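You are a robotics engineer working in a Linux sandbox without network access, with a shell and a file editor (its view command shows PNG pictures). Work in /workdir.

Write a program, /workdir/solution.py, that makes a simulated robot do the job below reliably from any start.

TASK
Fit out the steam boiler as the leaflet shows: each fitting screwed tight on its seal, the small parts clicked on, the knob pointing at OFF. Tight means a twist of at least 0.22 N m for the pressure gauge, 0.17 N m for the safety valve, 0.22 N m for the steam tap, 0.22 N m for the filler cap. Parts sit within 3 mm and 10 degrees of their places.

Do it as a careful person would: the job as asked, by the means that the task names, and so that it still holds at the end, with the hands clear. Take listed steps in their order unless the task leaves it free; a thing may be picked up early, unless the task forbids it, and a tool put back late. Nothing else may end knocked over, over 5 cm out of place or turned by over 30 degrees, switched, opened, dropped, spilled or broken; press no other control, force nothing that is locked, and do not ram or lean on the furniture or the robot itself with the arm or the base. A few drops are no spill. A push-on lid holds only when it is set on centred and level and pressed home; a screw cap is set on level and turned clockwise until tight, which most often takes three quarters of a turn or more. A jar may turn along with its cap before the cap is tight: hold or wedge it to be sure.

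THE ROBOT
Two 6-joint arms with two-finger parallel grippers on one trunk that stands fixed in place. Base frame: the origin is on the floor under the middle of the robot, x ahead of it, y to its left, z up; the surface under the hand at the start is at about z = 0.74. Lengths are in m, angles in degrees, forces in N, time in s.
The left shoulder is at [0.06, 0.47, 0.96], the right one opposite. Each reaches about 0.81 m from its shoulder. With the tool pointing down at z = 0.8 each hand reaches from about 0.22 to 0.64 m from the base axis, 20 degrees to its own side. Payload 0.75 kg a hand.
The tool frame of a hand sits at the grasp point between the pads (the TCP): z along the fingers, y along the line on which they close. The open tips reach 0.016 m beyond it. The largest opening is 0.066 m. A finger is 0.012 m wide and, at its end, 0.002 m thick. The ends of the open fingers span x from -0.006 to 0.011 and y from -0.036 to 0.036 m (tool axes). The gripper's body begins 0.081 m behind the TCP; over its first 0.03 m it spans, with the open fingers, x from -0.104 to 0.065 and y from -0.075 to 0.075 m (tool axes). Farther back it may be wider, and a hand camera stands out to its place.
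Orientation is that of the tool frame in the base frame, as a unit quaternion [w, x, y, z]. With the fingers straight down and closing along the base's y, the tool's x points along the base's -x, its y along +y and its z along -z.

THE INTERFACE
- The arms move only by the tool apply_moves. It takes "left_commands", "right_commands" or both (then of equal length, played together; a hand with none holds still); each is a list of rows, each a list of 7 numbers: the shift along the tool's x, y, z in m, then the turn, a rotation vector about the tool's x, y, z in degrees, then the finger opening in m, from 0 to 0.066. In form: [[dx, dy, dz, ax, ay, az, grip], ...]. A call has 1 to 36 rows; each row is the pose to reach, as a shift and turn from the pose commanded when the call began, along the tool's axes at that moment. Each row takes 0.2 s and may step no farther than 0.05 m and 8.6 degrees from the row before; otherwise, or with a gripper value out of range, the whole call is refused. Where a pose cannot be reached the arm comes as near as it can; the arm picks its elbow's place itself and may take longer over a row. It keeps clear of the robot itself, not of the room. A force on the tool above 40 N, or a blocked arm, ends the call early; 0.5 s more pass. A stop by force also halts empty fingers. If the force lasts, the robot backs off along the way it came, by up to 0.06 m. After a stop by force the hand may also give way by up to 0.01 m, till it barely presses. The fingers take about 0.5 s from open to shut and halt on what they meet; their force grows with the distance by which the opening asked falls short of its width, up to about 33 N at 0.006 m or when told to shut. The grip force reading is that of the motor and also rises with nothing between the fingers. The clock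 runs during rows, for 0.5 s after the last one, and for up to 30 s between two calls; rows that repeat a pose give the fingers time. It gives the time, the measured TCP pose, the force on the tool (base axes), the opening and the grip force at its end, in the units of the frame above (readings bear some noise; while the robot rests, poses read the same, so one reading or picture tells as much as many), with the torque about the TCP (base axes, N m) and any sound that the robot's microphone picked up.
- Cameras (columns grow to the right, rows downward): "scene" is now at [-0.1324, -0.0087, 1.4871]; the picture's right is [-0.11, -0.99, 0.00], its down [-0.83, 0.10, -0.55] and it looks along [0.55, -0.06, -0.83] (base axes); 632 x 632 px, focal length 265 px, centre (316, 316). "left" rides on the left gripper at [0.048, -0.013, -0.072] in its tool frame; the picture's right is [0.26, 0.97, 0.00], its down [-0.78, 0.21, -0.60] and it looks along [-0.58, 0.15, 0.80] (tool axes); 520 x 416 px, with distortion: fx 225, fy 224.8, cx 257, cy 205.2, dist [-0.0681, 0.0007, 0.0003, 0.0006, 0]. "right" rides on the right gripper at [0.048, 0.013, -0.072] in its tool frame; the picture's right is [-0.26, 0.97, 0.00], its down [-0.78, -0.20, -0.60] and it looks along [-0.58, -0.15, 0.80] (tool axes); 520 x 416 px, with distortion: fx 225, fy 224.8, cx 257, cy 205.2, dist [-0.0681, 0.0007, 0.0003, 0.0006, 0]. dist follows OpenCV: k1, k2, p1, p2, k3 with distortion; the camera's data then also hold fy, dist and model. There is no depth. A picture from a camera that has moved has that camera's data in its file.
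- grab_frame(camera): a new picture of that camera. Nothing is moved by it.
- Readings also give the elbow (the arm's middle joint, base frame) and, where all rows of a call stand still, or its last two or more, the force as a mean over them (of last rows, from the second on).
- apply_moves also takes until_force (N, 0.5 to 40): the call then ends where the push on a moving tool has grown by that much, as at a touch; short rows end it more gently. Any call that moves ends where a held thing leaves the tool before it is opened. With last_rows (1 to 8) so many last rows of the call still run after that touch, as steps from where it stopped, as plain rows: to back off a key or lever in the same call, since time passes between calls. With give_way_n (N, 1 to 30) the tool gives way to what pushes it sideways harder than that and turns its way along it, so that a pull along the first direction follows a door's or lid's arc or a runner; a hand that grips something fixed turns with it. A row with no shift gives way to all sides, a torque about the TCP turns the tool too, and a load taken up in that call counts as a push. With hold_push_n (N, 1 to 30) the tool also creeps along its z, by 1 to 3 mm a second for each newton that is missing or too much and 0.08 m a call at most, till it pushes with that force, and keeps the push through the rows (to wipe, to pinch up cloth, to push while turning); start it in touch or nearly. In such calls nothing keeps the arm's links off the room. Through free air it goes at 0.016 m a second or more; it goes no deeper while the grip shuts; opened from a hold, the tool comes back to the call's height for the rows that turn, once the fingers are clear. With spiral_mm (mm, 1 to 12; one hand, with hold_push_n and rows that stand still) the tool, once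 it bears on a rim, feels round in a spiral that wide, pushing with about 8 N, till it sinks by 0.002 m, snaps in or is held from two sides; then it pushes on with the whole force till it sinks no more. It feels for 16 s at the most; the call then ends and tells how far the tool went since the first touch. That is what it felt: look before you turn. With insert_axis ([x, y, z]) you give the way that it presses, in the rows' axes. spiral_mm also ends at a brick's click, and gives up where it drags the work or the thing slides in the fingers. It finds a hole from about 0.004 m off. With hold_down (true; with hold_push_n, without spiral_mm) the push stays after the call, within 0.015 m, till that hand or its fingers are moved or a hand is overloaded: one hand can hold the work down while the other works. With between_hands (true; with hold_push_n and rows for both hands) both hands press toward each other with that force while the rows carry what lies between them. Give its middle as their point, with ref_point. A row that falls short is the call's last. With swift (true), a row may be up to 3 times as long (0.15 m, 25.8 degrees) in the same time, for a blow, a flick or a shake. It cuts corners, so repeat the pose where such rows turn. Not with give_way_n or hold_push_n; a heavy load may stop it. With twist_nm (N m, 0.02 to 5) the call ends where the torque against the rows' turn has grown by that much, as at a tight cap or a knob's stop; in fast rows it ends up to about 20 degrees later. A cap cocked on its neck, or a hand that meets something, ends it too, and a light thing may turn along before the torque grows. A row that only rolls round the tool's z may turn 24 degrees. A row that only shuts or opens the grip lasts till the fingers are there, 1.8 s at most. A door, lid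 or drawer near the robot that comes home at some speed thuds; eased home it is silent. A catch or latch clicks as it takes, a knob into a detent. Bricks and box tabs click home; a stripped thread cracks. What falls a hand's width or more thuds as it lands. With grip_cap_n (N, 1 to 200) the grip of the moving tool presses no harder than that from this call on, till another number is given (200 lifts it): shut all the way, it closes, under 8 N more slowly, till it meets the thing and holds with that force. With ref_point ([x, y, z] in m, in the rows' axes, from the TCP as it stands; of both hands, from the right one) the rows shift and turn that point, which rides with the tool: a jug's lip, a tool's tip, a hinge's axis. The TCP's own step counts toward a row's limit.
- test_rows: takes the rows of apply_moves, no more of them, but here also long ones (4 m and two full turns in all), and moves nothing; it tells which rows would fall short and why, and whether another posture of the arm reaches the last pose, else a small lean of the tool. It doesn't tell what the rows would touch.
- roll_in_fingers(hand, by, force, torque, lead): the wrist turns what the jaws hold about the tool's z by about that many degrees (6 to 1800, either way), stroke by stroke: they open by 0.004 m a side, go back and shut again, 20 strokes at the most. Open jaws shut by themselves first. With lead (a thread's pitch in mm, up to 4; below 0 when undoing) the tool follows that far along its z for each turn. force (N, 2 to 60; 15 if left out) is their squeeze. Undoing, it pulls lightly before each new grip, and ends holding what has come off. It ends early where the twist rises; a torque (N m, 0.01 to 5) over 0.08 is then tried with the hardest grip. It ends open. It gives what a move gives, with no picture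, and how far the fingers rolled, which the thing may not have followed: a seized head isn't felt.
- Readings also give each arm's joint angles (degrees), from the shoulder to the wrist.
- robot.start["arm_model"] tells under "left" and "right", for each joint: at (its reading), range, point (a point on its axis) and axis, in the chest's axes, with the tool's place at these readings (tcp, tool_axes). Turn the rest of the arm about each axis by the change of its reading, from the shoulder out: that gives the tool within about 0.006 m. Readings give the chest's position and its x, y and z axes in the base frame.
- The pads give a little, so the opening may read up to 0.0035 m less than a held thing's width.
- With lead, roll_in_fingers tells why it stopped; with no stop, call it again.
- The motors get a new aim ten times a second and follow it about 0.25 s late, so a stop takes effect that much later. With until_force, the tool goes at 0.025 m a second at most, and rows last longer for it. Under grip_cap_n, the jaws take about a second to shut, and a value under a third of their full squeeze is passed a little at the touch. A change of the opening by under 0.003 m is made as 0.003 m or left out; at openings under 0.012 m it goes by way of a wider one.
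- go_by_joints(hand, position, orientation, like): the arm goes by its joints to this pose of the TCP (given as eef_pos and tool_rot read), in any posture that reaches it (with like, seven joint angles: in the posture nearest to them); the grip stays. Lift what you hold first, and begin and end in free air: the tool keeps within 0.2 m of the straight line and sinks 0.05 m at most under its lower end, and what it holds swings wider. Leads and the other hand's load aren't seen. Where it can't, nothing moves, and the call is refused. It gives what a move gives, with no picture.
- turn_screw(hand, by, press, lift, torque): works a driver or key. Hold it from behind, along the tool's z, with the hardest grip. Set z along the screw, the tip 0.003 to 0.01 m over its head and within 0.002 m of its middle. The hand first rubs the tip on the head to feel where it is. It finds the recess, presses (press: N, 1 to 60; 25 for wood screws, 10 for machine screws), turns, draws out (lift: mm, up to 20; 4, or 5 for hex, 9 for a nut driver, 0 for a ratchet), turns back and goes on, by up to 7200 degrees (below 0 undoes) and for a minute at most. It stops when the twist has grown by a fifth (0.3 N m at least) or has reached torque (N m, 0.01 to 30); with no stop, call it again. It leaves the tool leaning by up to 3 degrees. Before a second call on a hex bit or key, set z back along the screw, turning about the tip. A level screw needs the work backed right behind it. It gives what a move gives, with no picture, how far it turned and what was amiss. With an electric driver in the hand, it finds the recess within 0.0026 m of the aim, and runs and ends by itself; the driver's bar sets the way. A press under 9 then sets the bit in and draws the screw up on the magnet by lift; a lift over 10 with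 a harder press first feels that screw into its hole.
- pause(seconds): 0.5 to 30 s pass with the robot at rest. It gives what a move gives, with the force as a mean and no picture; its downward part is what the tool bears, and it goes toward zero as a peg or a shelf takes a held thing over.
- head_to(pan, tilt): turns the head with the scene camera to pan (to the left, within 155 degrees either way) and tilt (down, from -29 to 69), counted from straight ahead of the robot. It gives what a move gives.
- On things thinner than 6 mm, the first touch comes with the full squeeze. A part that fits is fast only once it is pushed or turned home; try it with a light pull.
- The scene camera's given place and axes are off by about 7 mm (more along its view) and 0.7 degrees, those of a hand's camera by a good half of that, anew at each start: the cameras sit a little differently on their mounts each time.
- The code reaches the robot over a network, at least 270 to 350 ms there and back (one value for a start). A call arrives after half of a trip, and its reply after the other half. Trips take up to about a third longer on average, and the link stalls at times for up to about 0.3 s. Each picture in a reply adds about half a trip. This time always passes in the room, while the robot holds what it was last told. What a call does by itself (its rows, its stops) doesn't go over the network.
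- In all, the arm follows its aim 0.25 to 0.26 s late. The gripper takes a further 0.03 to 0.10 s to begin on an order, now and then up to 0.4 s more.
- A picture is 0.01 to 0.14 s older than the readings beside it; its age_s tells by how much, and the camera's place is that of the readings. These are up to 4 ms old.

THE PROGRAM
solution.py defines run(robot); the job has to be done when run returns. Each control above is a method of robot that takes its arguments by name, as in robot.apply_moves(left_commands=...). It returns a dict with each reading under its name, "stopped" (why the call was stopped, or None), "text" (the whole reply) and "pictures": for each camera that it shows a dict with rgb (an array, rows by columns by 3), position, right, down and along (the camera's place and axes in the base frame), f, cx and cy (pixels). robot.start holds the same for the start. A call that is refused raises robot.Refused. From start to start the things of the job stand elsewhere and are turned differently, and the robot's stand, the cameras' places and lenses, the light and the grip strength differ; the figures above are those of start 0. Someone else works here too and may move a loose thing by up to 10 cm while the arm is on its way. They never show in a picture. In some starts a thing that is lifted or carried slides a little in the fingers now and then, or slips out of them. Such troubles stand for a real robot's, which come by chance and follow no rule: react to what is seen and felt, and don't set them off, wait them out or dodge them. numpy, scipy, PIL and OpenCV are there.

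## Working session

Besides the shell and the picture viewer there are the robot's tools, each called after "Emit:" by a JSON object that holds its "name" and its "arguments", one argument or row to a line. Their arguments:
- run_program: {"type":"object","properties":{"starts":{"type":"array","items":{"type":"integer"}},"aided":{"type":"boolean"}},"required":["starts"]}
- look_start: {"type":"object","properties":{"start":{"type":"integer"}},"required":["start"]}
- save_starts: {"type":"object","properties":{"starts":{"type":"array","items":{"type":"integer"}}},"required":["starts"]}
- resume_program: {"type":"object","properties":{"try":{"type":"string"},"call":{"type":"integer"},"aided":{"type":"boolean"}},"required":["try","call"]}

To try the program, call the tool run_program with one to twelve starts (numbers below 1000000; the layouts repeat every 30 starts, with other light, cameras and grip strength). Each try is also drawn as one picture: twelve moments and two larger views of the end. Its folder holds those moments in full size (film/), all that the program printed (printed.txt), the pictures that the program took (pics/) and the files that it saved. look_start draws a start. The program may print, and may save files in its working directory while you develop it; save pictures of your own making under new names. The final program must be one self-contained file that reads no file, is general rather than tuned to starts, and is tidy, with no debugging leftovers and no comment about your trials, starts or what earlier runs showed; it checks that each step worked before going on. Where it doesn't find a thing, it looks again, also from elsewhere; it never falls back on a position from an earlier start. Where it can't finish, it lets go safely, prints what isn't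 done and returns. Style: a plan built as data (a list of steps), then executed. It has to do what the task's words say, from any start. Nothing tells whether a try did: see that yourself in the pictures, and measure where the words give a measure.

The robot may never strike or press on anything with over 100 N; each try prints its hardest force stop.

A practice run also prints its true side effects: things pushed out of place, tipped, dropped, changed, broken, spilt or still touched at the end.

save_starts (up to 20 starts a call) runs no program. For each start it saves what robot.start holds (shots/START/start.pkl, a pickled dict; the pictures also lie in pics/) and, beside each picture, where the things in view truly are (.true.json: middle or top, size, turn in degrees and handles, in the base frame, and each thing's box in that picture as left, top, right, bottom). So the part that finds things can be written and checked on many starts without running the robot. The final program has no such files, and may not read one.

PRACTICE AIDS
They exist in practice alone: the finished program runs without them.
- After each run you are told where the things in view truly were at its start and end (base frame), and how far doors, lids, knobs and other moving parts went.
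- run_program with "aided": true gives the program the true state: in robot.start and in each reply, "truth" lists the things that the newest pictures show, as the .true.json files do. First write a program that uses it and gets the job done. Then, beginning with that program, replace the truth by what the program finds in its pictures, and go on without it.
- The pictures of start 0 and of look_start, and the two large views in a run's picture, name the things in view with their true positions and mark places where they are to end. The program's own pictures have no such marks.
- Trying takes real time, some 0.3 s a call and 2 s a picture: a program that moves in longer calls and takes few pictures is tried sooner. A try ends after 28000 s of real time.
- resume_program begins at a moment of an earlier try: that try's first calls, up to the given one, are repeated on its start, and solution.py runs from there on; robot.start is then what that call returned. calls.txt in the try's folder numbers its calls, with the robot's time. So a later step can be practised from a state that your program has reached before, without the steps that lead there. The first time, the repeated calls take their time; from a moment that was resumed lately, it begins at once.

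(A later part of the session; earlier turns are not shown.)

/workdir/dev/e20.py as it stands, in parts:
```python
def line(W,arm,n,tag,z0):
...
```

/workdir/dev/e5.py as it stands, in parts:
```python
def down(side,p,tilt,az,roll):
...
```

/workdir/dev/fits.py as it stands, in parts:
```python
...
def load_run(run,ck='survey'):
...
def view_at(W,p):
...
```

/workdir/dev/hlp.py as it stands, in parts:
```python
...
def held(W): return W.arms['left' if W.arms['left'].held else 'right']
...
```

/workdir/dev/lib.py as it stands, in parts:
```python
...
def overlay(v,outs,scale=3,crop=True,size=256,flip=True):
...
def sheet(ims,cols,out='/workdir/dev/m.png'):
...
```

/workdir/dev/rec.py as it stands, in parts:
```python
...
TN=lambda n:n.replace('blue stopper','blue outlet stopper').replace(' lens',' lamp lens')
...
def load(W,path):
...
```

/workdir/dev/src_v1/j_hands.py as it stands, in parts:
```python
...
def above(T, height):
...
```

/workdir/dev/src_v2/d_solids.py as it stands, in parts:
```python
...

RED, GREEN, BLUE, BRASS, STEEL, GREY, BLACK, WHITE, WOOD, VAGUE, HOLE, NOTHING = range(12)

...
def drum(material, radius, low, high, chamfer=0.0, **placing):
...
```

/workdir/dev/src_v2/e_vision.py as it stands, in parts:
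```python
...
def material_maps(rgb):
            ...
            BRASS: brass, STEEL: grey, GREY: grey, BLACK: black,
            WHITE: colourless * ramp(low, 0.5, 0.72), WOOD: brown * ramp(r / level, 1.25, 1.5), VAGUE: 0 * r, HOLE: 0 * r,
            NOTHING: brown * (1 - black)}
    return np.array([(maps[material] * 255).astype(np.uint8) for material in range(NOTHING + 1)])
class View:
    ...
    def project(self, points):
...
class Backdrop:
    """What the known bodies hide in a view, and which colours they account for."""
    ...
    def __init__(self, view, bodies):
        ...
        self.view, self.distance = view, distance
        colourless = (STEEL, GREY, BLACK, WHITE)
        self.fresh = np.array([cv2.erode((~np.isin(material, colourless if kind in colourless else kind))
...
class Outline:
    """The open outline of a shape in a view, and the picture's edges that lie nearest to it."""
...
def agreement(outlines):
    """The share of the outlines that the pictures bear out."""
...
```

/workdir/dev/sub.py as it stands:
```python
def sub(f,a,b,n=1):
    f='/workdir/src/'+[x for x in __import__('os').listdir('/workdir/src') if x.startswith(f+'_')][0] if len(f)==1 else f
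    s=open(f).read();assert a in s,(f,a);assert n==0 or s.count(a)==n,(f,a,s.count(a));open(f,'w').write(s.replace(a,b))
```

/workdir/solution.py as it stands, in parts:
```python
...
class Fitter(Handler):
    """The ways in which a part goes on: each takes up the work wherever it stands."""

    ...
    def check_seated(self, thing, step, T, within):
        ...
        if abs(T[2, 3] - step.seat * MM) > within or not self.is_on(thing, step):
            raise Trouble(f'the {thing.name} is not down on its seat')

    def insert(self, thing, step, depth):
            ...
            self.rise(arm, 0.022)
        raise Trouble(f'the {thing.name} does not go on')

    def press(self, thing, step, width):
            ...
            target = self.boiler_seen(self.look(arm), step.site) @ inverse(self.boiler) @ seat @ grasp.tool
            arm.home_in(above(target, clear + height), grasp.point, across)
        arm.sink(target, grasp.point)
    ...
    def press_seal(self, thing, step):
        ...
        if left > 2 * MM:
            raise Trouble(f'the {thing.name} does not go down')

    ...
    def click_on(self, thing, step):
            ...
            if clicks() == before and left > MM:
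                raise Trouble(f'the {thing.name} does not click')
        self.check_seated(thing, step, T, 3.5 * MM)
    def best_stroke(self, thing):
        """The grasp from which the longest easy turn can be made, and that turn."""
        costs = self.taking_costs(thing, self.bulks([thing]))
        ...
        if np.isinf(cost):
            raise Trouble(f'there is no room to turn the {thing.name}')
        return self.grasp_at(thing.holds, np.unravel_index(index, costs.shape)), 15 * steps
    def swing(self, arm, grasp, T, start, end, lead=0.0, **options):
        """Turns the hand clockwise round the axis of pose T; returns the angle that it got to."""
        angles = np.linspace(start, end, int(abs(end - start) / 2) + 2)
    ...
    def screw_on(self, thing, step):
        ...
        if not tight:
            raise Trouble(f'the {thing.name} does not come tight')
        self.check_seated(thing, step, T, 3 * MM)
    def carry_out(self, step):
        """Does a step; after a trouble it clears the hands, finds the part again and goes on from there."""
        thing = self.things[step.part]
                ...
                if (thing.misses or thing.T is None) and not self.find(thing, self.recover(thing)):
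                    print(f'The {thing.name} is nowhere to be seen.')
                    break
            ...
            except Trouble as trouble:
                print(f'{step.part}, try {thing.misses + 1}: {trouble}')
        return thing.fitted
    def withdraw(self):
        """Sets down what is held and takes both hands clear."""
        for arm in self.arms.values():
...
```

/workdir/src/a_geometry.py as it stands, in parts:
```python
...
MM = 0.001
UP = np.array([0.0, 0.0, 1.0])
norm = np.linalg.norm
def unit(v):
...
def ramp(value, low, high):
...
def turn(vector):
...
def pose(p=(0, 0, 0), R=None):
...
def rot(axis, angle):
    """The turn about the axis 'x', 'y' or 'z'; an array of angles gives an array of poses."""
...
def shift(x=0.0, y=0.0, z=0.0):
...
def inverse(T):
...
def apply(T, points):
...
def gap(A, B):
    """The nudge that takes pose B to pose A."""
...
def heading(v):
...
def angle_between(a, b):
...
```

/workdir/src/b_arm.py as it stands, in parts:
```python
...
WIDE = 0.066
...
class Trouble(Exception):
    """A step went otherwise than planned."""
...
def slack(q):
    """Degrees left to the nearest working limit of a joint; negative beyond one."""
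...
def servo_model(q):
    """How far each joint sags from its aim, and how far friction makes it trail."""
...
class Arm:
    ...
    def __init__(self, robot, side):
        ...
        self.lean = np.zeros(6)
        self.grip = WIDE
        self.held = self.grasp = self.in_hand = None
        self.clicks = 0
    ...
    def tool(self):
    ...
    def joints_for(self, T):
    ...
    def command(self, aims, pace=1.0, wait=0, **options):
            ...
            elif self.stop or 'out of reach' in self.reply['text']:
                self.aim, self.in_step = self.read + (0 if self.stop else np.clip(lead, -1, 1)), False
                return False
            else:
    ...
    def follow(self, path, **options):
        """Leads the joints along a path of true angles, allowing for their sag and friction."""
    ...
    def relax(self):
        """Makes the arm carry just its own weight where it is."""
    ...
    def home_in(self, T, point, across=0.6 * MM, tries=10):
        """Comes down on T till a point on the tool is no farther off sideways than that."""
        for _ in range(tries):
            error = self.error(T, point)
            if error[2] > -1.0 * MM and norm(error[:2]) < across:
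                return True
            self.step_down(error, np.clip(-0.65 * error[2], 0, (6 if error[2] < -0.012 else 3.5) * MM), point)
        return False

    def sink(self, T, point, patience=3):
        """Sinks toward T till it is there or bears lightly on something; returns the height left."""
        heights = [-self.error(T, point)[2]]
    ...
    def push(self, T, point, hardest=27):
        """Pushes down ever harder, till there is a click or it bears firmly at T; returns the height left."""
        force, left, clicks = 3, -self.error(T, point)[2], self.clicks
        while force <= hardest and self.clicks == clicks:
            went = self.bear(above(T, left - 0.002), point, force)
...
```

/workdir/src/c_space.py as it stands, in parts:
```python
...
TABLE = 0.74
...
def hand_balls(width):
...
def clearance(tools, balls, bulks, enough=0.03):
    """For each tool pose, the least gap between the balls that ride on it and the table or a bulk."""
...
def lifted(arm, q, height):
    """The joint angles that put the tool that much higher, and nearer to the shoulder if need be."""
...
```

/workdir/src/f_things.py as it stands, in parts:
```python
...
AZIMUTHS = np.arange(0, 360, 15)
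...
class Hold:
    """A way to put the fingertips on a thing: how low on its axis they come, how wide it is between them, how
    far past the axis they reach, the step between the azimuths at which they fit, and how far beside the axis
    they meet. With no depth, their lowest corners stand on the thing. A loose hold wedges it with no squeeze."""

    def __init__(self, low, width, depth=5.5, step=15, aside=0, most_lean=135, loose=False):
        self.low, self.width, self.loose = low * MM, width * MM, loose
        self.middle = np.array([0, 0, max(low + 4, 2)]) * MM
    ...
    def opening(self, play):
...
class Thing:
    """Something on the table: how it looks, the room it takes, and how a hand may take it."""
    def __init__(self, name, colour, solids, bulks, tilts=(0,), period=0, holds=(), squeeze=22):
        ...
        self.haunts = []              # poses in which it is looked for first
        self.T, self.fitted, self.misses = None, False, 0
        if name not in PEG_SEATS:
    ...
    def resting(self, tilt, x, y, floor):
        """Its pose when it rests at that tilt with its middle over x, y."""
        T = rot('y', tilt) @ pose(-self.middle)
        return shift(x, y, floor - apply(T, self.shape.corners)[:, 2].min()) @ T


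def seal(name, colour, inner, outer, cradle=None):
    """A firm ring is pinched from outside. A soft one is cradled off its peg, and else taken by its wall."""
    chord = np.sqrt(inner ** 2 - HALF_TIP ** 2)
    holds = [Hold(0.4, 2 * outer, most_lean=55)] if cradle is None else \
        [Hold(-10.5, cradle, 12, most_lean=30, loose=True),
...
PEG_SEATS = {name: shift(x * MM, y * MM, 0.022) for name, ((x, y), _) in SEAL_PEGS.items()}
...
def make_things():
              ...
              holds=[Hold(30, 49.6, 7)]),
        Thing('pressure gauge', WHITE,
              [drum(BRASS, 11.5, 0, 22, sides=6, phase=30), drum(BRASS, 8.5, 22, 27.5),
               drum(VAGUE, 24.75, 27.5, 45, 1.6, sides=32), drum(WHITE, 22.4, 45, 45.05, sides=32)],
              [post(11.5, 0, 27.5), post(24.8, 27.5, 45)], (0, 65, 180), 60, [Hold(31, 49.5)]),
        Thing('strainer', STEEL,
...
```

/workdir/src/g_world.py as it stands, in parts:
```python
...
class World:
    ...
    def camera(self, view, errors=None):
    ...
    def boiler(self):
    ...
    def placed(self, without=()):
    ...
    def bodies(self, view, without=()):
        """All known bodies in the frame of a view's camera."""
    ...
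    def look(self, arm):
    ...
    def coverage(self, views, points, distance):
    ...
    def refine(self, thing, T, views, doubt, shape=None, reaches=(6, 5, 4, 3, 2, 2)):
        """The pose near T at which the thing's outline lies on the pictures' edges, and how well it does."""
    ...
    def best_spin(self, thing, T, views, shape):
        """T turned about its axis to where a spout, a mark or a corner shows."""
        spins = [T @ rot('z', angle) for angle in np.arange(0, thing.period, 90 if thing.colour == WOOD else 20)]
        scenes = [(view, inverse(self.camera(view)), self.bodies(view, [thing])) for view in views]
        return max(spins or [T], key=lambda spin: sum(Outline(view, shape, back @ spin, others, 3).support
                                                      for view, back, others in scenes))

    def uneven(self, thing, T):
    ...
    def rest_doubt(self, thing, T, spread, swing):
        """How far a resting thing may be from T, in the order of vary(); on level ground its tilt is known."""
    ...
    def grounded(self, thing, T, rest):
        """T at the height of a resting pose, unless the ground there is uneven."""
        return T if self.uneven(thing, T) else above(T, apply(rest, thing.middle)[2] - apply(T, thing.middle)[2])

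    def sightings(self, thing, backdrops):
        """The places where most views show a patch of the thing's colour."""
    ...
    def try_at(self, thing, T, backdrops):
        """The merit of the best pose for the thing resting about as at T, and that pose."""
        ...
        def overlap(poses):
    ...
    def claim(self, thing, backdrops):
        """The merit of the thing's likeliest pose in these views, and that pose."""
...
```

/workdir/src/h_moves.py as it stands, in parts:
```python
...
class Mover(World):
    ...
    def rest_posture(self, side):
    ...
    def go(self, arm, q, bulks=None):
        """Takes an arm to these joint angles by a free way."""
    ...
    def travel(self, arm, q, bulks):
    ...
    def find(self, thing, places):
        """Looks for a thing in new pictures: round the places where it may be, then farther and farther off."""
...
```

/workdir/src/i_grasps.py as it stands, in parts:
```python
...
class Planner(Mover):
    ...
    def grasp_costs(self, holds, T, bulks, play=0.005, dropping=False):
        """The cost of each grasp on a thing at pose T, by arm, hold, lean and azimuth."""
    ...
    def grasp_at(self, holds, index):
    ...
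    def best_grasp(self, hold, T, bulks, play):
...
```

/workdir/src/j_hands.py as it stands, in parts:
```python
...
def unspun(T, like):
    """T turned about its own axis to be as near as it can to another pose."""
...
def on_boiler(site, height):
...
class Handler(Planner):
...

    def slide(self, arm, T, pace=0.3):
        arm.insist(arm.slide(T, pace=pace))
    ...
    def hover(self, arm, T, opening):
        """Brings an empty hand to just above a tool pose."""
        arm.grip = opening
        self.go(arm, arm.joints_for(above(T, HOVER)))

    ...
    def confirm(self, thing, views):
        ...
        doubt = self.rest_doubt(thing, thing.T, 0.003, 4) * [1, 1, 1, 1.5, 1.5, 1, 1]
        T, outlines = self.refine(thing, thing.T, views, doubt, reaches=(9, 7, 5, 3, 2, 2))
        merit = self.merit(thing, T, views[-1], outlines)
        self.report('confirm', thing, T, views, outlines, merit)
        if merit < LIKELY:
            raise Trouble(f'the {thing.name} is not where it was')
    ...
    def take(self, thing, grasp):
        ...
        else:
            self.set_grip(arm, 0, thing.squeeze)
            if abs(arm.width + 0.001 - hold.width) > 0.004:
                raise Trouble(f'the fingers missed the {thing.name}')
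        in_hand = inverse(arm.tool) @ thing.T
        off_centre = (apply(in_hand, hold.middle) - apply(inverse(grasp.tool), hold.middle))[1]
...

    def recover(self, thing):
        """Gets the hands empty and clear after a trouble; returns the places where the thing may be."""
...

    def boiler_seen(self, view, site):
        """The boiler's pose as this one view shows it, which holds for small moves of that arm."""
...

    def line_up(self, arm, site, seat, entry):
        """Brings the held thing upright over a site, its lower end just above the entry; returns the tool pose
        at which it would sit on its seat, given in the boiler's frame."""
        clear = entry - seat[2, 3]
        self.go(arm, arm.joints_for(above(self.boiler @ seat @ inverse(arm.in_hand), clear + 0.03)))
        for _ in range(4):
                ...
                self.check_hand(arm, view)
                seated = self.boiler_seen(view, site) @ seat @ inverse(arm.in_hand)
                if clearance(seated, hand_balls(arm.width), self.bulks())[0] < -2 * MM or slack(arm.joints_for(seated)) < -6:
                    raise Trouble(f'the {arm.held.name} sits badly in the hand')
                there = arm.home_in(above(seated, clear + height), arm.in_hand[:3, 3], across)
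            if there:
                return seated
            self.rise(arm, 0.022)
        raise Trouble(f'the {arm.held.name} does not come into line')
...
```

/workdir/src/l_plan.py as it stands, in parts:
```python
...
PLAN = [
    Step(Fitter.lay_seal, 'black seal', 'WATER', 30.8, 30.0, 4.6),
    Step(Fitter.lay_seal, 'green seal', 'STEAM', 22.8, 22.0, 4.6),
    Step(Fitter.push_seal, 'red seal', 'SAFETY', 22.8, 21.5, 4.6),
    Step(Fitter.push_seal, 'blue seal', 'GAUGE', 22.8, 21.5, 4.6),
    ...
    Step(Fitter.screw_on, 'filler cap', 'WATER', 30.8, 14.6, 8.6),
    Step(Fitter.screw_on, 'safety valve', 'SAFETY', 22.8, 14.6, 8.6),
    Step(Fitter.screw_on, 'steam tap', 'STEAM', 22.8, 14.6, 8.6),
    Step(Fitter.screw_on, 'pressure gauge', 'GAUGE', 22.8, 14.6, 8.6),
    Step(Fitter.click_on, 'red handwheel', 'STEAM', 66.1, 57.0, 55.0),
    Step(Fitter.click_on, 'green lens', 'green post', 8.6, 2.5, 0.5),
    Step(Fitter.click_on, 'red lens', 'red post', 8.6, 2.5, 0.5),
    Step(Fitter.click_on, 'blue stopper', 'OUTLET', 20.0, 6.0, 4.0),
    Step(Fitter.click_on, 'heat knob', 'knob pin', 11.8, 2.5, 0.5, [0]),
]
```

```bash
cd /workdir && cat > dev/t54.py <<'E'
exec(open('/workdir/dev/fits.py').read().split("if __name__")[0])
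W,L,P,calls=load_run('067_start6')
th=W.things['pressure gauge'];th.T=None
ps=[p for p in P if 107<calls[p[0]]<140 and p[1]!='scene']
views=[view_at(W,p) for p in ps];print(len(views))
c=np.array([.326,-.27,.76])
ims=[]
for v in views:
    cv=W.coverage([v],c[None],0.2)[0];uv=v.project(apply(inverse(W.camera(v)),c));print(v.side,cv.round(2),uv)
    if cv>.2: ims.append(cv2.warpAffine(v.rgb[:,:,::-1].copy(),np.array([[3.,0,150-3*uv[0]],[0,3,150-3*uv[1]]]),(300,300)))
sheet(ims,4,'/tmp/m.png')
bs=[Backdrop(v,W.bodies(v)) for v in views]
print(W.sightings(th,bs))
for tilt in th.tilts:
    for xy in list(W.sightings(th,bs))+[c[:2]]:
        m,T=W.try_at(th,th.resting(tilt,*xy,TABLE),bs);print(tilt,xy,'%.2f'%m,None if T is None else (apply(T,th.shape.centre).round(3),angle_between(T[:3,2],UP).round()))
E
python3 dev/t54.py
```

```text
13
right 0.97 [285.12 176.  ]
right 0.8 [279.71 199.38]
right 0.68 [275.45 245.64]
right 0.59 [215.83 294.8 ]
right 0.57 [158.8  132.03]
right 0.7 [119.77 166.6 ]
right 0.0 [502.49 316.93]
right 0.18 [369.24 312.51]
right 0.0 [491.94 245.58]
right 0.1 [258.17 325.95]
left 0.0 [174.56 183.44]
left 0.16 [188.99 209.04]
right 0.0 [-975.3   286.58]
[[ 0.32 -0.29]]
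0 [ 0.32 -0.29] 0.00 None
0 [ 0.33 -0.27] 0.00 None
65 [ 0.32 -0.29] 0.00 None
65 [ 0.33 -0.27] 0.00 None
180 [ 0.32 -0.29] 0.00 None
180 [ 0.33 -0.27] 0.00 None
```

View /tmp/m.png

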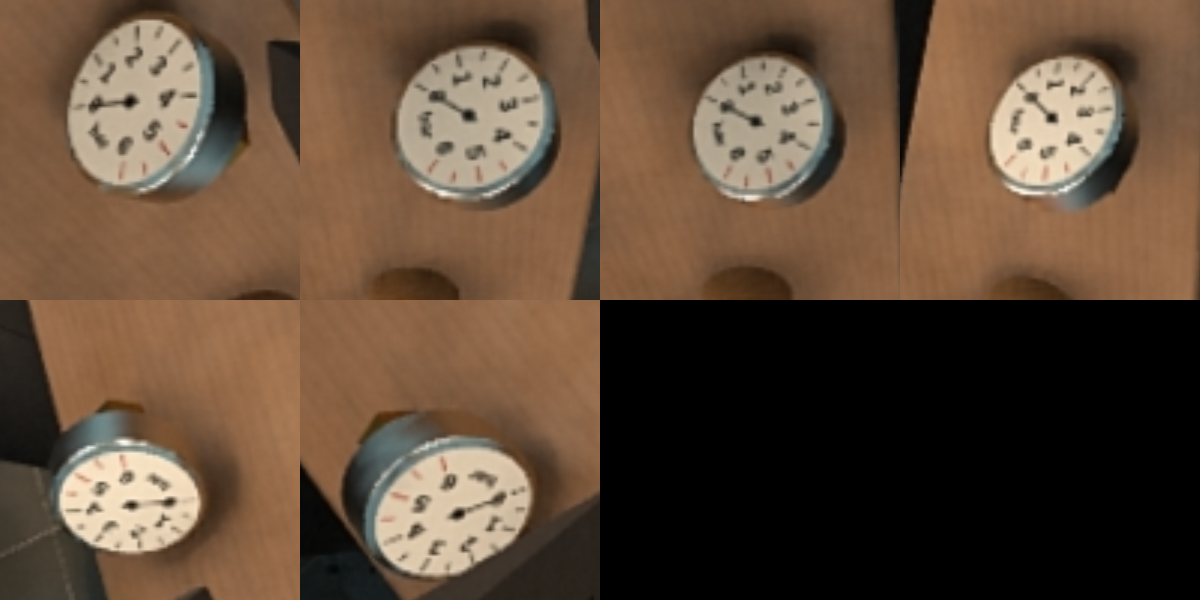

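```bash
cd /workdir && cat >> dev/t54.py <<'E'
for yaw in range(0,360,45):
    T=rot('z',yaw)@th.resting(63,0,0,TABLE);T=shift(*(c-apply(T,th.shape.centre))[:2])@T
    print(yaw,apply(T,th.middle),[round(b.overlap(th.shape,(inverse(W.camera(b.view))@T)[None])[0],2) for b in bs[:6]],W.try_at(th,T,bs)[0])
v=views[1];uv=v.project(apply(inverse(W.camera(v)),c)).astype(int);print(v.rgb[uv[1]-20:uv[1]+5:4,uv[0]-4],v.maps[WHITE][uv[1]-20:uv[1]+5:4,uv[0]-4])
pts,nr,mt=th.shape.skin;print(np.bincount(mt),[norm(nr[mt==m],axis=1).sum() for m in set(mt)])
E
python3 dev/t54.py | tail -22
```

```text
0 [ 0.32 -0.29] 0.00 None
0 [ 0.33 -0.27] 0.00 None
65 [ 0.32 -0.29] 0.00 None
65 [ 0.33 -0.27] 0.00 None
180 [ 0.32 -0.29] 0.00 None
180 [ 0.33 -0.27] 0.00 None
0 [ 0.35 -0.27  0.77] [np.float64(-0.54), np.float64(-0.54), np.float64(-0.54), np.float64(-0.41), np.float64(-0.43), np.float64(-0.51)] 0.0
45 [ 0.34 -0.26  0.77] [np.float64(-0.54), np.float64(-0.54), np.float64(-0.54), np.float64(-0.36), np.float64(-0.46), np.float64(-0.51)] 0.0
90 [ 0.33 -0.25  0.77] [np.float64(-0.54), np.float64(-0.54), np.float64(-0.54), np.float64(-0.34), np.float64(-0.36), np.float64(-0.48)] 0.0
135 [ 0.31 -0.26  0.77] [np.float64(-0.54), np.float64(-0.54), np.float64(-0.54), np.float64(-0.39), np.float64(-0.35), np.float64(-0.49)] 0.0
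180 [ 0.31 -0.27  0.77] [np.float64(-0.5), np.float64(-0.43), np.float64(-0.49), np.float64(-0.35), np.float64(-0.44), np.float64(-0.51)] 0.0
225 [ 0.31 -0.28  0.77] [np.float64(-0.35), np.float64(-0.27), np.float64(-0.37), np.float64(-0.06), np.float64(-0.3), np.float64(-0.29)] 0.0
270 [ 0.33 -0.29  0.77] [np.float64(-0.32), np.float64(-0.27), np.float64(-0.35), np.float64(0.06), np.float64(-0.11), np.float64(-0.22)] 0.0
315 [ 0.34 -0.28  0.77] [np.float64(-0.44), np.float64(-0.42), np.float64(-0.46), np.float64(-0.27), np.float64(-0.16), np.float64(-0.35)] 0.0
[[172 161 144]
 [106 100  87]
 [176 165 145]
 [182 169 148]
 [182 171 149]
 [127 118 100]
 [149 123 102]] [ 0  0 68 80 93  0  0]
[ 0  0  0 54  0  0  0 39] [np.float64(7.152474728151234), np.float64(6.017830648521584)]
```

```bash
cd /workdir && cp -r src dev/src_v3 && cat > dev/p1.py <<'E'
exec(open('/workdir/dev/sub.py').read())
# --- arm
sub('b',"""                self.aim, self.in_step = self.read + (0 if self.stop else np.clip(lead, -1, 1)), False
""","""                self.aim = self.read + (-servo_model(self.q)[0] if self.stop else np.clip(lead, -2, 2))
                self.in_step = False
""")
sub('b',"        self.grip = WIDE\n","        self.grip = self.spread = WIDE\n")
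sub('b','''        """Comes down on T till a point on the tool is no farther off sideways than that."""
        for _ in range(tries):
            error = self.error(T, point)
            if error[2] > -1.0 * MM and norm(error[:2]) < across:
                return True
''','''        """Comes down on T till a point on the tool is no farther off sideways than that."""
        heights = []
        for _ in range(tries):
            error = self.error(T, point)
            heights.append(-error[2])
            if heights[-1] < MM and norm(error[:2]) < across:
                return True
            if heights[-1] > 3 * MM and len(heights) > 3 and heights[-4] - heights[-1] < 1.2 * MM:
                raise Trouble(f'something is in the way of the {self.side} hand')
''')
sub('b','''        force, left, clicks = 3, -self.error(T, point)[2], self.clicks
''','''        force, clicks = 3, self.clicks
        left = self.sink(T, point)
''')
# --- colours
sub('d',"RED, GREEN, BLUE, BRASS, STEEL, GREY, BLACK, WHITE, WOOD, VAGUE, HOLE, NOTHING = range(12)","RED, GREEN, BLUE, BRASS, STEEL, GREY, BLACK, WHITE, PALE, WOOD, VAGUE, HOLE, NOTHING = range(13)")
sub('e',"""            WHITE: colourless * ramp(low, 0.5, 0.72), WOOD: brown * ramp(r / level, 1.25, 1.5), VAGUE: 0 * r, HOLE: 0 * r,
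            NOTHING: brown * (1 - black)}""","""            WHITE: colourless * ramp(low, 0.5, 0.72), PALE: colourless * ramp(low / level, 0.7, 0.95),
            WOOD: brown * ramp(r / level, 1.25, 1.5), VAGUE: 0 * r, HOLE: 0 * r, NOTHING: brown * (1 - black)}""")
sub('e',"colourless = (STEEL, GREY, BLACK, WHITE)","colourless = (STEEL, GREY, BLACK, WHITE, PALE)")
sub('f',"Thing('pressure gauge', WHITE,","Thing('pressure gauge', PALE,")
sub('f',"drum(WHITE, 22.4, 45, 45.05, sides=32)","drum(PALE, 22.4, 45, 45.05, sides=32)")
sub('f',"(0, 65, 180), 60,","(0, 63, 180), 60,")
# --- things
sub('f','''        T = rot('y', tilt) @ pose(-self.middle)
        return shift(x, y, floor - apply(T, self.shape.corners)[:, 2].min()) @ T
''','''        T = max(rot('y', tilt) @ rot('z', np.arange(0, 360, 30)) @ pose(-self.middle), key=self.lowest)
        return shift(x, y, floor - self.lowest(T)) @ T

    def lowest(self, T):
        return apply(T, self.shape.corners)[:, 2].min()
''')
sub('f',"self.T, self.fitted, self.misses = None, False, 0","self.T, self.fitted, self.jammed = None, False, False\n        self.misses = self.turned = 0")
sub('f','''    """A firm ring is pinched from outside. A soft one is cradled off its peg, and else taken by its wall."""''','''    """A small ring is pinched lightly. A big one is cradled off its peg, and else taken by its wall."""''')
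sub('f',"[Hold(0.4, 2 * outer, most_lean=55)]","[Hold(0.2, 2 * outer - 2.2, most_lean=55, loose=True)]")
sub('f',"A loose hold wedges it with no squeeze.","A loose hold shuts only to that width.")
sub('f',"self.low, self.width, self.loose = low * MM, width * MM, loose","self.low, self.width, self.aside, self.loose = low * MM, width * MM, aside * MM, loose")
# --- world
sub('g','''        spins = [T @ rot('z', angle) for angle in np.arange(0, thing.period, 90 if thing.colour == WOOD else 20)]
        scenes = [(view, inverse(self.camera(view)), self.bodies(view, [thing])) for view in views]
        return max(spins or [T], key=lambda spin: sum(Outline(view, shape, back @ spin, others, 3).support
                                                      for view, back, others in scenes))
''','''        spins = T @ rot('z', np.arange(0, thing.period or 1, 90 if thing.colour == WOOD else 15))
        lowest = np.array([thing.lowest(spin) for spin in spins])
        spins = spins[lowest > lowest.max() - 0.003]
        scenes = [(view, inverse(self.camera(view)), self.bodies(view, [thing])) for view in views]
        return T if len(spins) == 1 else max(spins, key=lambda spin: sum(
            Outline(view, shape, back @ spin, others, 3).support for view, back, others in scenes))
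''')
sub('g','''        """T at the height of a resting pose, unless the ground there is uneven."""
''','''        """T on the peg that it is close to, or else at the height of a resting pose if the ground is even."""
        board = self.things['seal board']
        if thing.name in PEG_SEATS and board.T is not None and norm(gap(board.T @ PEG_SEATS[thing.name], T)[:3]) < 0.012:
            return board.T @ PEG_SEATS[thing.name]
''')
# --- hands
sub('j','''        arm.grip = opening
        self.go(''','''        arm.grip = arm.spread = opening
        self.go(''')
sub('j','''        T, outlines = self.refine(thing, thing.T, views, doubt, reaches=(9, 7, 5, 3, 2, 2))
        merit''','''        T, outlines = self.refine(thing, thing.T, views, doubt, reaches=(9, 7, 5, 3, 2, 2))
        if thing.period == 360:
            T, outlines = self.refine(thing, self.best_spin(thing, T, views, thing.shape), views, doubt, reaches=(4, 2))
        merit''')
sub('j','''            self.set_grip(arm, 0, thing.squeeze)
            if abs(arm.width + 0.001 - hold.width) > 0.004:
                raise Trouble(f'the fingers missed the {thing.name}')
''','''            self.shut(arm, thing, hold, thing.squeeze)
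''')
sub('j','''    def slide(self, arm, T, pace=0.3):''','''    def shut(self, arm, thing, hold, force):
        self.set_grip(arm, 0, force)
        if abs(arm.width + 0.0015 - hold.width) > 0.004:
            raise Trouble(f'the fingers missed the {thing.name}')

    def slide(self, arm, T, pace=0.3):''')
s=open('/workdir/src/j_hands.py').read()
a,b=s.index("    def recover(self, thing):"),s.index("    def boiler_seen(")
s=s[:a]+'''    def clear_hands(self):
        """Gets the hands empty and up in free air; returns the places where what they held may be."""
        places = []
        for arm in self.arms.values():
            thing, low = arm.held, arm.tool[2, 3] < 0.98
            if low or thing is not None:
                arm.relax()
            if thing is not None:
                places.append(apply(arm.tool @ arm.in_hand, thing.middle))
                arm.held = thing if arm.width > 0.002 else None
            if arm.held is None and arm.grip < arm.spread:
                self.set_grip(arm, arm.spread)
            if low:
                self.rise(arm, pace=0.12)
            if arm.held is not None:
                cost, place = min(((costs[arm.grasp.index], T) for T, costs in self.stops(thing, self.bulks(), True)),
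                                  key=lambda stop: stop[0])
                self.set_down(arm, place if np.isfinite(cost) else thing.T, looking=False)
                places.append(thing.centre)
            if arm.tool[2, 3] < 0.96:
                self.travel(arm, lifted(arm, arm.q, 0.08), None)
        return places

'''+s[b:]
open('/workdir/src/j_hands.py','w').write(s)
sub('j','''        """Brings the held thing upright over a site, its lower end just above the entry; returns the tool pose
        at which it would sit on its seat, given in the boiler's frame."""
        clear = entry - seat[2, 3]
        self.go(arm, arm.joints_for(above(self.boiler @ seat @ inverse(arm.in_hand), clear + 0.03)))''','''        """Brings the held thing over a site, its lower end just above the entry; returns the tool pose at which
        it would rest there in a pose given in the boiler's frame."""
        clear = entry - arm.held.lowest(rest)
        self.go(arm, arm.joints_for(above(self.boiler @ rest @ inverse(arm.in_hand), clear + 0.03)))''')
sub('j',"def line_up(self, arm, site, seat, entry):","def line_up(self, arm, site, rest, entry):")
sub('j','''                seated = self.boiler_seen(view, site) @ seat @ inverse(arm.in_hand)
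                if clearance(seated, hand_balls(arm.width), self.bulks())[0] < -2 * MM or slack(arm.joints_for(seated)) < -6:
''','''                target = self.boiler_seen(view, site) @ rest @ inverse(arm.in_hand)
                if clearance(target, hand_balls(arm.width), self.bulks())[0] < -3 * MM or slack(arm.joints_for(target)) < -6:
''')
sub('j',"above(seated, clear + height)","above(target, clear + height)")
sub('j',"                return seated\n","                return target\n")
E
python3 dev/p1.py && cat > src/k_mates.py <<'E'


# ---------------------------------------------------------------------------- fitting things on the boiler

THREAD_TURN = 1080
TWIST = 0.3
TRIES = 7
PECKS = [(0, 0)] + [r * MM * rot('z', a)[:2, 0] for r in (0.9, 1.7) for a in (0, 120, 240, 60, 180, 300)]


class Fitter(Handler):
    """The ways in which a part goes on: each takes up the work wherever it stands."""

    def is_on(self, thing, step):
        T = inverse(self.boiler @ on_boiler(step.site, 0)) @ thing.T
        highest = max((step.entry + step.rest) / 2, step.rest + 4) * MM
        return not thing.jammed and norm(T[:2, 3]) < 4 * MM and angle_between(T[:3, 2], UP) < 22 and T[2, 3] < highest

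    def check_seated(self, thing, step, T, within):
        self.report_seat(thing, step, T)
        if abs(T[2, 3] - step.seat * MM) > within or not self.is_on(thing, step):
            raise Trouble(f'the {thing.name} is not down on its seat')

    def fetch(self, thing, step):
        """Gets a part into a hand; returns that arm and the pose, in the boiler's frame, that it is to rest in."""
        thing.jammed, thing.turned = False, 0
        return self.bring(thing, on_boiler(step.site, step.rest), step.spins)

    def insert(self, thing, step):
        """Brings a part and slides it on till it rests, trying round about where it does not go on at once;
        returns the arm and the tool pose at which the part would be home."""
        arm, rest = self.fetch(thing, step)
        for off in PECKS:
            target = self.line_up(arm, step.site, shift(*off) @ rest, step.entry * MM)
            height = step.rest + arm.sink(target, arm.in_hand[:3, 3]) / MM
            self.report_peck(arm, step, off, target)
            if height < max(step.entry - 3, step.rest + 2.5):
                return arm, above(target, (step.seat - step.rest) * MM)
            self.rise(arm, 0.022)
        raise Trouble(f'the {thing.name} does not go on')

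    def press(self, thing, step, width):
        """Presses a part home with the fingertips that far apart (mm); returns the arm and the height left."""
        hold, seat = Hold(thing.height / MM, width, 0, most_lean=60), self.boiler @ on_boiler(step.site, step.seat)
        bulks = [bulk for bulk in self.bulks([thing]) if norm(bulk.T[:2, 3] - seat[:2, 3]) > 0.002]
        grasp = self.best_grasp(hold, seat, bulks, 0)
        arm, clear = grasp.arm, (step.rest - step.seat + 4) * MM
        self.hover(arm, above(seat @ grasp.tool, clear - 0.015), hold.width)
        for height, across in ((0.01, 3 * MM), (0, 0.8 * MM)):
            target = self.boiler_seen(self.look(arm), step.site) @ inverse(self.boiler) @ seat @ grasp.tool
            arm.home_in(above(target, clear + height), grasp.point, across)
        left = arm.push(target, grasp.point)
        self.rise(arm)
        self.set_grip(arm, WIDE)
        thing.T = unspun(above(seat, max(left, 0)), thing.T)
        return arm, left

    def hook_on(self, arm, step, rest):
        """Hooks the far side of a ring that is held by its wall over its stud, and draws it into line."""
        wall = apply(inverse(arm.in_hand), arm.grasp.point) * [1, 1, 0]
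        along = rot('z', heading(wall))
        dip = rot('y', -np.degrees(4.2 * MM / (2 * norm(wall) - 2 * MM)))
        rest = rest @ along @ shift(norm(wall) - 1.5 * MM) @ dip @ shift(-norm(wall)) @ inverse(along)
        target = self.line_up(arm, step.site, rest, step.entry * MM)
        arm.sink(target, arm.in_hand[:3, 3], patience=2)
        pull = (self.boiler @ rest)[:3, :3] @ unit(wall) * [1, 1, 0] * 3.5 * MM
        arm.home_in(pose(pull + UP * (arm.tool - target)[2, 3]) @ target, arm.in_hand[:3, 3], MM, tries=4)
        self.report_peck(arm, step, (0, 0), target)

    def lay_seal(self, thing, step):
        """Lays a seal over the tip of its stud and presses it down."""
        if not self.is_on(thing, step):
            arm, rest = self.fetch(thing, step)
            if arm.grasp.hold.aside:
                self.hook_on(arm, step, rest)
            else:
                target = self.line_up(arm, step.site, rest, step.entry * MM)
                arm.sink(above(target, -0.004), arm.in_hand[:3, 3], patience=2)
                self.report_peck(arm, step, (0, 0), target)
            self.let_go(arm)
            self.report_seat(thing, step, self.inspect(arm, thing, step.site))
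            if not self.is_on(thing, step):
                raise Trouble(f'the {thing.name} hangs askew')
        arm, left = self.press(thing, step, 2 * thing.shape.corners[:, 0].max() / MM - 8.2)
        thing.jammed = left > 12 * MM
        self.check_seated(thing, step, self.inspect(arm, thing, step.site), 3.5 * MM)
        if left > 2 * MM:
            raise Trouble(f'the {thing.name} does not go down')

    def drop_in(self, thing, step):
        arm, _ = self.insert(thing, step)
        self.let_go(arm)
        self.check_seated(thing, step, self.inspect(arm, thing, step.site), 3 * MM)

    def click_on(self, thing, step):
        def clicks():
            return sum(arm.clicks for arm in self.arms.values())

        before = clicks()
        if not self.is_on(thing, step):
            arm, target = self.insert(thing, step)
            if clicks() == before:
                arm.push(target, arm.in_hand[:3, 3])
            self.let_go(arm)
            T = self.inspect(arm, thing, step.site)
            self.report_seat(thing, step, T)
        if clicks() == before:
            arm, left = self.press(thing, step, 0)
            T = self.inspect(arm, thing, step.site)
            if clicks() == before and left > MM:
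                raise Trouble(f'the {thing.name} does not click')
        self.check_seated(thing, step, T, 3.5 * MM)

    def best_stroke(self, thing, hold):
        """The grasp from which the longest easy turn can be made, and that turn."""
        costs = np.where(hold.fits, self.grasp_costs([hold], thing.T, self.bulks([thing])), np.inf)
        worst, options = costs, []
        for steps in range(1, 21):
            worst = np.maximum(worst, np.roll(costs, steps, -1))
            options.append((worst.min() + 8 / steps, steps, worst.argmin()))
        cost, steps, index = min(options)
        if np.isinf(cost):
            raise Trouble(f'there is no room to turn the {thing.name}')
        return self.grasp_at([hold], np.unravel_index(index, costs.shape)), 15 * steps

    def surround(self, grasp, T, site):
        """Brings open fingers down round a part at pose T; returns how its arm's camera would correct T."""
        arm = grasp.arm
        self.hover(arm, T @ grasp.tool, grasp.hold.opening(0.005))
        for height, across in ((0.012, 3 * MM), (0, 1.2 * MM)):
            seen = self.boiler_seen(self.look(arm), site) @ inverse(self.boiler)
            arm.home_in(above(seen @ T @ grasp.tool, height), grasp.point, across)
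        return seen

    def swing(self, grasp, T, start, end, lead=0.0, **options):
        """Turns the hand clockwise round the axis of pose T; returns the angle that it got to."""
        arm, angles = grasp.arm, np.linspace(start, end, int(abs(end - start) / 2) + 2)
        path = arm.joints_for(T @ shift(z=-lead * (angles - start) / 360) @ rot('z', -angles) @ grasp.tool)
        return end if arm.follow(path[1:], **options) else angles[np.abs(path - arm.q).sum(1).argmin()]

    def tighten(self, thing, step, hold):
        """Turns a part stroke by stroke, till a fresh grip meets the full twist at once."""
        def place():
            height = step.seat + (step.rest - step.seat) * max(0, 1 - thing.turned / THREAD_TURN)
            return unspun(self.boiler @ on_boiler(step.site, height), start)

        start = thing.T
        thing.T = place()
        grasp, stroke = self.best_stroke(thing, hold)
        arm, lead, seen, stops = grasp.arm, (step.rest - step.seat) * MM * 360 / THREAD_TURN, None, 0
        self.report_stroke(grasp, stroke)
        while thing.turned < 1.6 * THREAD_TURN and stops < 8:
            seen = self.surround(grasp, place(), step.site) if seen is None else seen
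            self.shut(arm, thing, hold, 200)
            angle = self.swing(grasp, seen @ place(), 0, stroke, lead, pace=0.6, twist_nm=TWIST)
            twisted = 'torque' in arm.stop
            self.report_turn(arm, thing, angle, angle == stroke)
            thing.turned, thing.T = thing.turned + angle, thing.T @ rot('z', -angle)
            if not arm.in_step:
                arm.relax()
            self.set_grip(arm, hold.opening(0.004))
            if arm.in_step:
                self.swing(grasp, seen @ place(), angle, 0, pace=0.9)
            if not arm.in_step or norm(arm.error(seen @ place() @ grasp.tool, grasp.point)[:3]) > 4 * MM:
                stops, seen = stops + (not arm.in_step), None
                self.rise(arm)
            if twisted and angle < 14 and stops > 1 and thing.turned > 0.9 * THREAD_TURN:
                thing.T = unspun(place(), thing.T)
                self.set_grip(arm, WIDE)
                return arm
        raise Trouble(f'the {thing.name} does not come tight')

    def screw_on(self, thing, step):
        if not self.is_on(thing, step):
            arm, _ = self.insert(thing, step)
            self.let_go(arm)
            self.report_seat(thing, step, self.inspect(arm, thing, step.site))
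        arm = self.tighten(thing, step, thing.holds[0])
        self.check_seated(thing, step, self.inspect(arm, thing, step.site), 3 * MM)

    def carry_out(self, step):
        """Does a step; after a trouble it clears the hands, finds the part again and goes on from there."""
        thing = self.things[step.part]
        heights = np.linspace(step.seat, step.entry, int((step.entry - step.seat) / 5) + 2)
        thing.haunts = [self.boiler @ on_boiler(step.site, height) for height in heights]
        if thing.name in PEG_SEATS:
            thing.haunts += list(above(thing.haunts[-1], -5 * MM) @ rot('z', AZIMUTHS[::4]) @ rot('x', 30))
        for thing.misses in range(TRIES):
            try:
                places = [self.boiler[:3, 3] if thing.T is None else thing.centre]
                if (thing.misses or thing.T is None) and not self.find(thing, places + self.clear_hands()):
                    print(f'The {thing.name} is nowhere to be seen.')
                    break
                step.action(self, thing, step)
                thing.fitted = True
                break
            except Trouble as trouble:
                print(f'{step.part}, try {thing.misses + 1}: {trouble}')
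        return thing.fitted

    def withdraw(self):
        """Sets down what is held and takes both hands clear."""
        self.clear_hands()
        for side, arm in self.arms.items():
            self.travel(arm, self.rest_posture(side), None)
E
python3 - <<'E'
exec(open('/workdir/dev/sub.py').read())
sub('l',"Fitter.push_seal","Fitter.lay_seal",2)
sub('l',"'SAFETY', 22.8, 14.6, 8.6","'SAFETY', 22.8, 13.1, 8.6")
sub('l',"'STEAM', 22.8, 14.6, 8.6","'STEAM', 22.8, 13.1, 8.6")
sub('l',"'GAUGE', 22.8, 14.6, 8.6","'GAUGE', 22.8, 13.1, 8.6")
sub('l',"8.6, 2.5, 0.5)","8.6, 2.5, 0.0)",2)
sub('l',"20.0, 6.0, 4.0","20.0, 5.0, 2.9")
sub('l',"11.8, 2.5, 0.5","11.8, 2.5, 0.0")
E
cat dev/t40.py | head -40; python3 dev/t54.py | head -24 | tail -8
```

```text
import pickle,sys,numpy as np
np.set_printoptions(precision=1,suppress=True,linewidth=200)
exec(open('src/a_geometry.py').read());exec(open('src/b_arm.py').read())
L=pickle.load(open('runs/%s/log.pkl'%sys.argv[1],'rb'));a,b=int(sys.argv[2]),int(sys.argv[3]);base=int(sys.argv[4]) if len(sys.argv)>4 else 0
c=base
for n,k,o in L:
    if n=='start': continue
    if n.startswith('note'):
        if n=='note:servo' and a<=c<=b:
            sag,fr=servo_model(k['read']);print('    q',k['read'],'lead',(k['aim']-k['read']+sag).round(2) if k['ok'] else 'STOP',' fr',fr.round(2)[1:3], 'd',(k['read']-k['read0'])[:5])
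        continue
    c+=1
    if a<=c<=b:
        s='left' if 'left_commands' in k or k.get('hand')=='left' else 'right'
        print(c,n,s,len(k.get(s+'_commands',[])),'t%.1f'%o.get('time',0),np.array(o.get(s+'_contact_force',[0])),(o.get('stopped') or '')[:60])
 [ 0.75 -0.17]
 [ 0.41 -0.16]]
0 [ 0.32 -0.29] 0.33 (array([ 0.32, -0.28,  0.76]), np.float64(1.0))
0 [0.46 0.15] 0.00 None
0 [ 0.75 -0.17] 0.00 None
0 [ 0.41 -0.16] 0.00 None
0 [ 0.33 -0.27] 0.30 (array([ 0.32, -0.28,  0.76]), np.float64(0.0))
63 [ 0.32 -0.29] 0.50 (array([ 0.32, -0.27,  0.76]), np.float64(55.0))
```

```bash
cd /workdir && cat > dev/t55.py <<'E'
exec(open('/workdir/dev/t54.py').read().split("print(W.sightings")[0])
m,T=W.claim(th,bs);print(m,apply(T,th.shape.centre).round(4),angle_between(T[:3,2],UP),heading(T[:3,2]),th.lowest(T))
T2,outs=W.refine(th,T,views[:6],W.rest_doubt(th,T,.003,8)*[1,1,1,3,3,1,1]);print(agreement(outs),apply(T2,th.shape.centre).round(4),angle_between(T2[:3,2],UP),heading(T2[:3,2]),th.lowest(T2))
ims=[overlay(v,[Outline(v,th.shape,inverse(W.camera(v))@X,W.bodies(v),2)]) for X in (T,T2) for v in views[:6:2]+[views[5]]]
sheet(ims,4,'/tmp/m.png')
E
python3 dev/t55.py | tail -2
```

```text
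0.5034336293163368 [ 0.32 -0.27  0.76] 54.75043584221451 -78.27242751156024 0.7358071425475352
0.3863644163049625 [ 0.31 -0.27  0.76] 53.0764081234416 -73.07920552006404 0.7346807886464255
```

View /tmp/m.png

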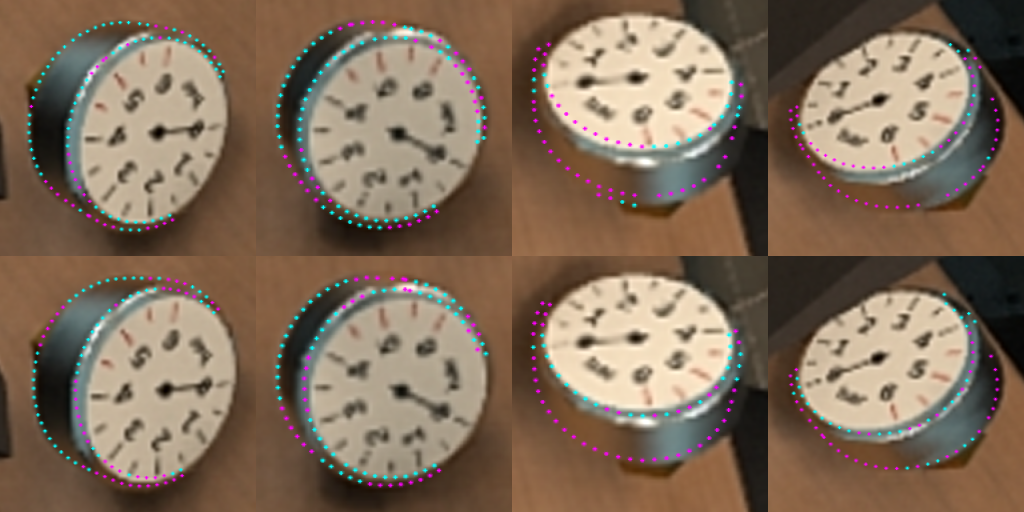

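```bash
cd /workdir && cat >> dev/t55.py <<'E'
tr={}
for p in P: tr.update(p[4])
for t in W.placed(): print(t.name,(t.centre*1e3).round(),tr.get(TN(t.name),{}).get('centre'))
E
python3 dev/t55.py | tail -17
```

```text
0.3863644163049625 [ 0.31 -0.27  0.76] 53.0764081234416 -73.07920552006404 0.7346807886464255
seal board [413. 327. 747.] [0.414, 0.331, 0.754]
fitting board [ 625. -303.  745.] [0.635, -0.299, 0.75]
stopper stand [ 346. -159.  750.] [0.355, -0.155, 0.75]
black seal [453. 296. 764.] [0.453, 0.301, 0.764]
green seal [445. 366. 764.] [0.444, 0.371, 0.764]
red seal [379. 286. 764.] [0.379, 0.291, 0.764]
blue seal [370. 356. 764.] [0.369, 0.36, 0.764]
filler cap [ 481. -146.  766.] [0.491, -0.14, 0.765]
strainer [545. 352. 757.] [0.544, 0.359, 0.759]
red handwheel [ 351. -100.  748.] [0.617, 0.019, 0.748]
safety valve [303. -68. 753.] [0.306, -0.061, 0.753]
steam tap [ 527. -259.  758.] [0.475, -0.421, 0.751]
heat knob [ 444. -320.  750.] [0.454, -0.316, 0.75]
blue stopper [ 434. -208.  750.] [0.436, -0.208, 0.75]
green lens [333. 100. 749.] [0.337, 0.102, 0.748]
red lens [610. 445. 748.] [0.606, 0.454, 0.748]
```

```bash
cd /workdir && python3 - <<'E'
exec(open('/workdir/dev/sub.py').read())
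sub('e',"""        open_ = (material[0] == inner[i]) & (material[2] != inner[i]) & (material[1] == material[2]) \\
            & (distance""","""        alone = (material[1] == material[2]) | (material[1] == VAGUE)
        open_ = (material[0] == inner[i]) & (material[2] != inner[i]) & alone \\
            & (distance""")
E
python3 dev/t55.py | tail -18 | head -2
```

```text
0.5566647089859424 [ 0.32 -0.27  0.76] 54.85573682490388 -77.98611994730375 0.7347620617093878
0.39997886799699983 [ 0.32 -0.27  0.76] 53.8988464083342 -74.47472441184809 0.7344094696461588
```

View /tmp/m.png

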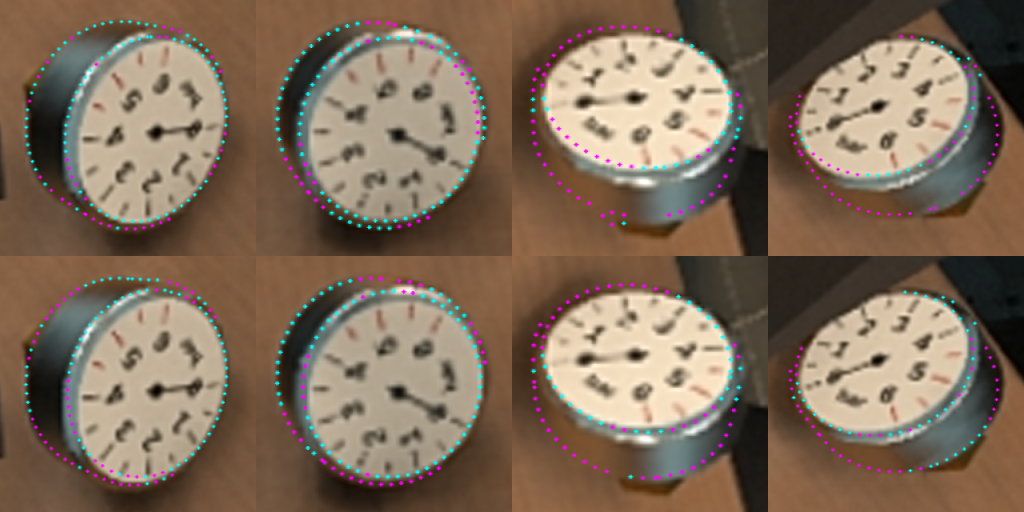

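```bash
cd /workdir && cat > dev/t56.py <<'E'
exec(open('/workdir/dev/fits.py').read().split("if __name__")[0])
for run in sys.argv[1:]:
    d=pickle.load(open('/workdir/runs/%s/ck_survey.pkl'%run,'rb'));tr=d['truth'];e=d['errors'];sd=np.sqrt(np.diag(d['doubt']))
    k=np.array([1]*6+[1e3]*3+[1]*3+[1e3]*3+[1]*2)
    print(run);print(' L',(e[:17]*k).round(1));print(' R',(e[17:34]*k).round(1));print(' sd',(sd[17:34]*k).round(1),'rest',(e[34:]*[1e3,1,1,1e3,1e3,1]).round(1))
    B=shift(e[37],e[38])@d['boiler_guess']@rot('z',e[39]);b=[t for n,t in tr.items() if 'boiler' in n][0]
    print(' boiler',((apply(B,[.005,0,0])-b['centre'])*1e3)[:2].round(),b['centre'],b['yaw'])
    s=''
    for n,(T,f) in d['things'].items():
        if T is not None and TN(n) in tr and n in('seal board','fitting board','stopper stand','filler cap','strainer','heat knob','green lens','red lens','red handwheel','pressure gauge'):
            c=np.array(tr[TN(n)]['centre']);s+=' (%.2f,%.2f):%s'%(c[0],c[1],((T[:2,3]-c[:2])*1e3).round().astype(int))
    print(s)
E
python3 dev/t56.py 067_start0 067_start3 067_start5 067_start6 067_start8
```

```text
067_start0
 L [-0.7  0.1 -0.2  2.7  0.9  1.8  1.  -0.7  5.3 -0.3 -0.  -0.1 -0.1 -2.3 -0.5  0.1  0.1]
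 R [ 0.2 -0.   0.3 -1.2  0.2  3.8 -0.4 -0.1 -1.4 -0.1  0.3 -0.1  0.   2.2  0.4 -0.  -0. ]
 sd [0.1 0.2 0.1 0.  0.1 0.1 0.1 0.1 0.1 0.  0.  0.1 1.5 1.1 1.3 0.1 0.1] rest [-0.1 -0.   0.3  1.7  5.6 -0.1]Traceback (most recent call last):
  File "/workdir/dev/t56.py", line 6, in <module>
    B=shift(e[37],e[38])@d['boiler_guess']@rot('z',e[39]);b=[t for n,t in tr.items() if 'boiler' in n][0]
                                                            ~~~~~~~~~~~~~~~~~~~~~~~~~~~~~~~~~~~~~~~~~~^^^
IndexError: list index out of range
```

```bash
cd /workdir && python3 - <<'E'
import pickle
d=pickle.load(open('/workdir/runs/067_start0/ck_survey.pkl','rb'));print(list(d['truth']))
E
ls shots/0 | head; python3 -c "
import json;d=json.load(open('/workdir/shots/0/pics/000_scene.true.json'));print(d if isinstance(d,list) else list(d));" 2>&1 | cut -c1-600
```

```text
['blue seal', 'red seal', 'green seal', 'black seal', 'strainer', 'pressure gauge', 'safety valve', 'steam tap', 'filler cap', 'red handwheel', 'green lamp lens', 'heat knob', 'blue outlet stopper', 'stopper stand', 'seal board', 'fitting board', 'red lamp lens', 'leaflet']
pics
start.pkl
['time_s', 'things']
```

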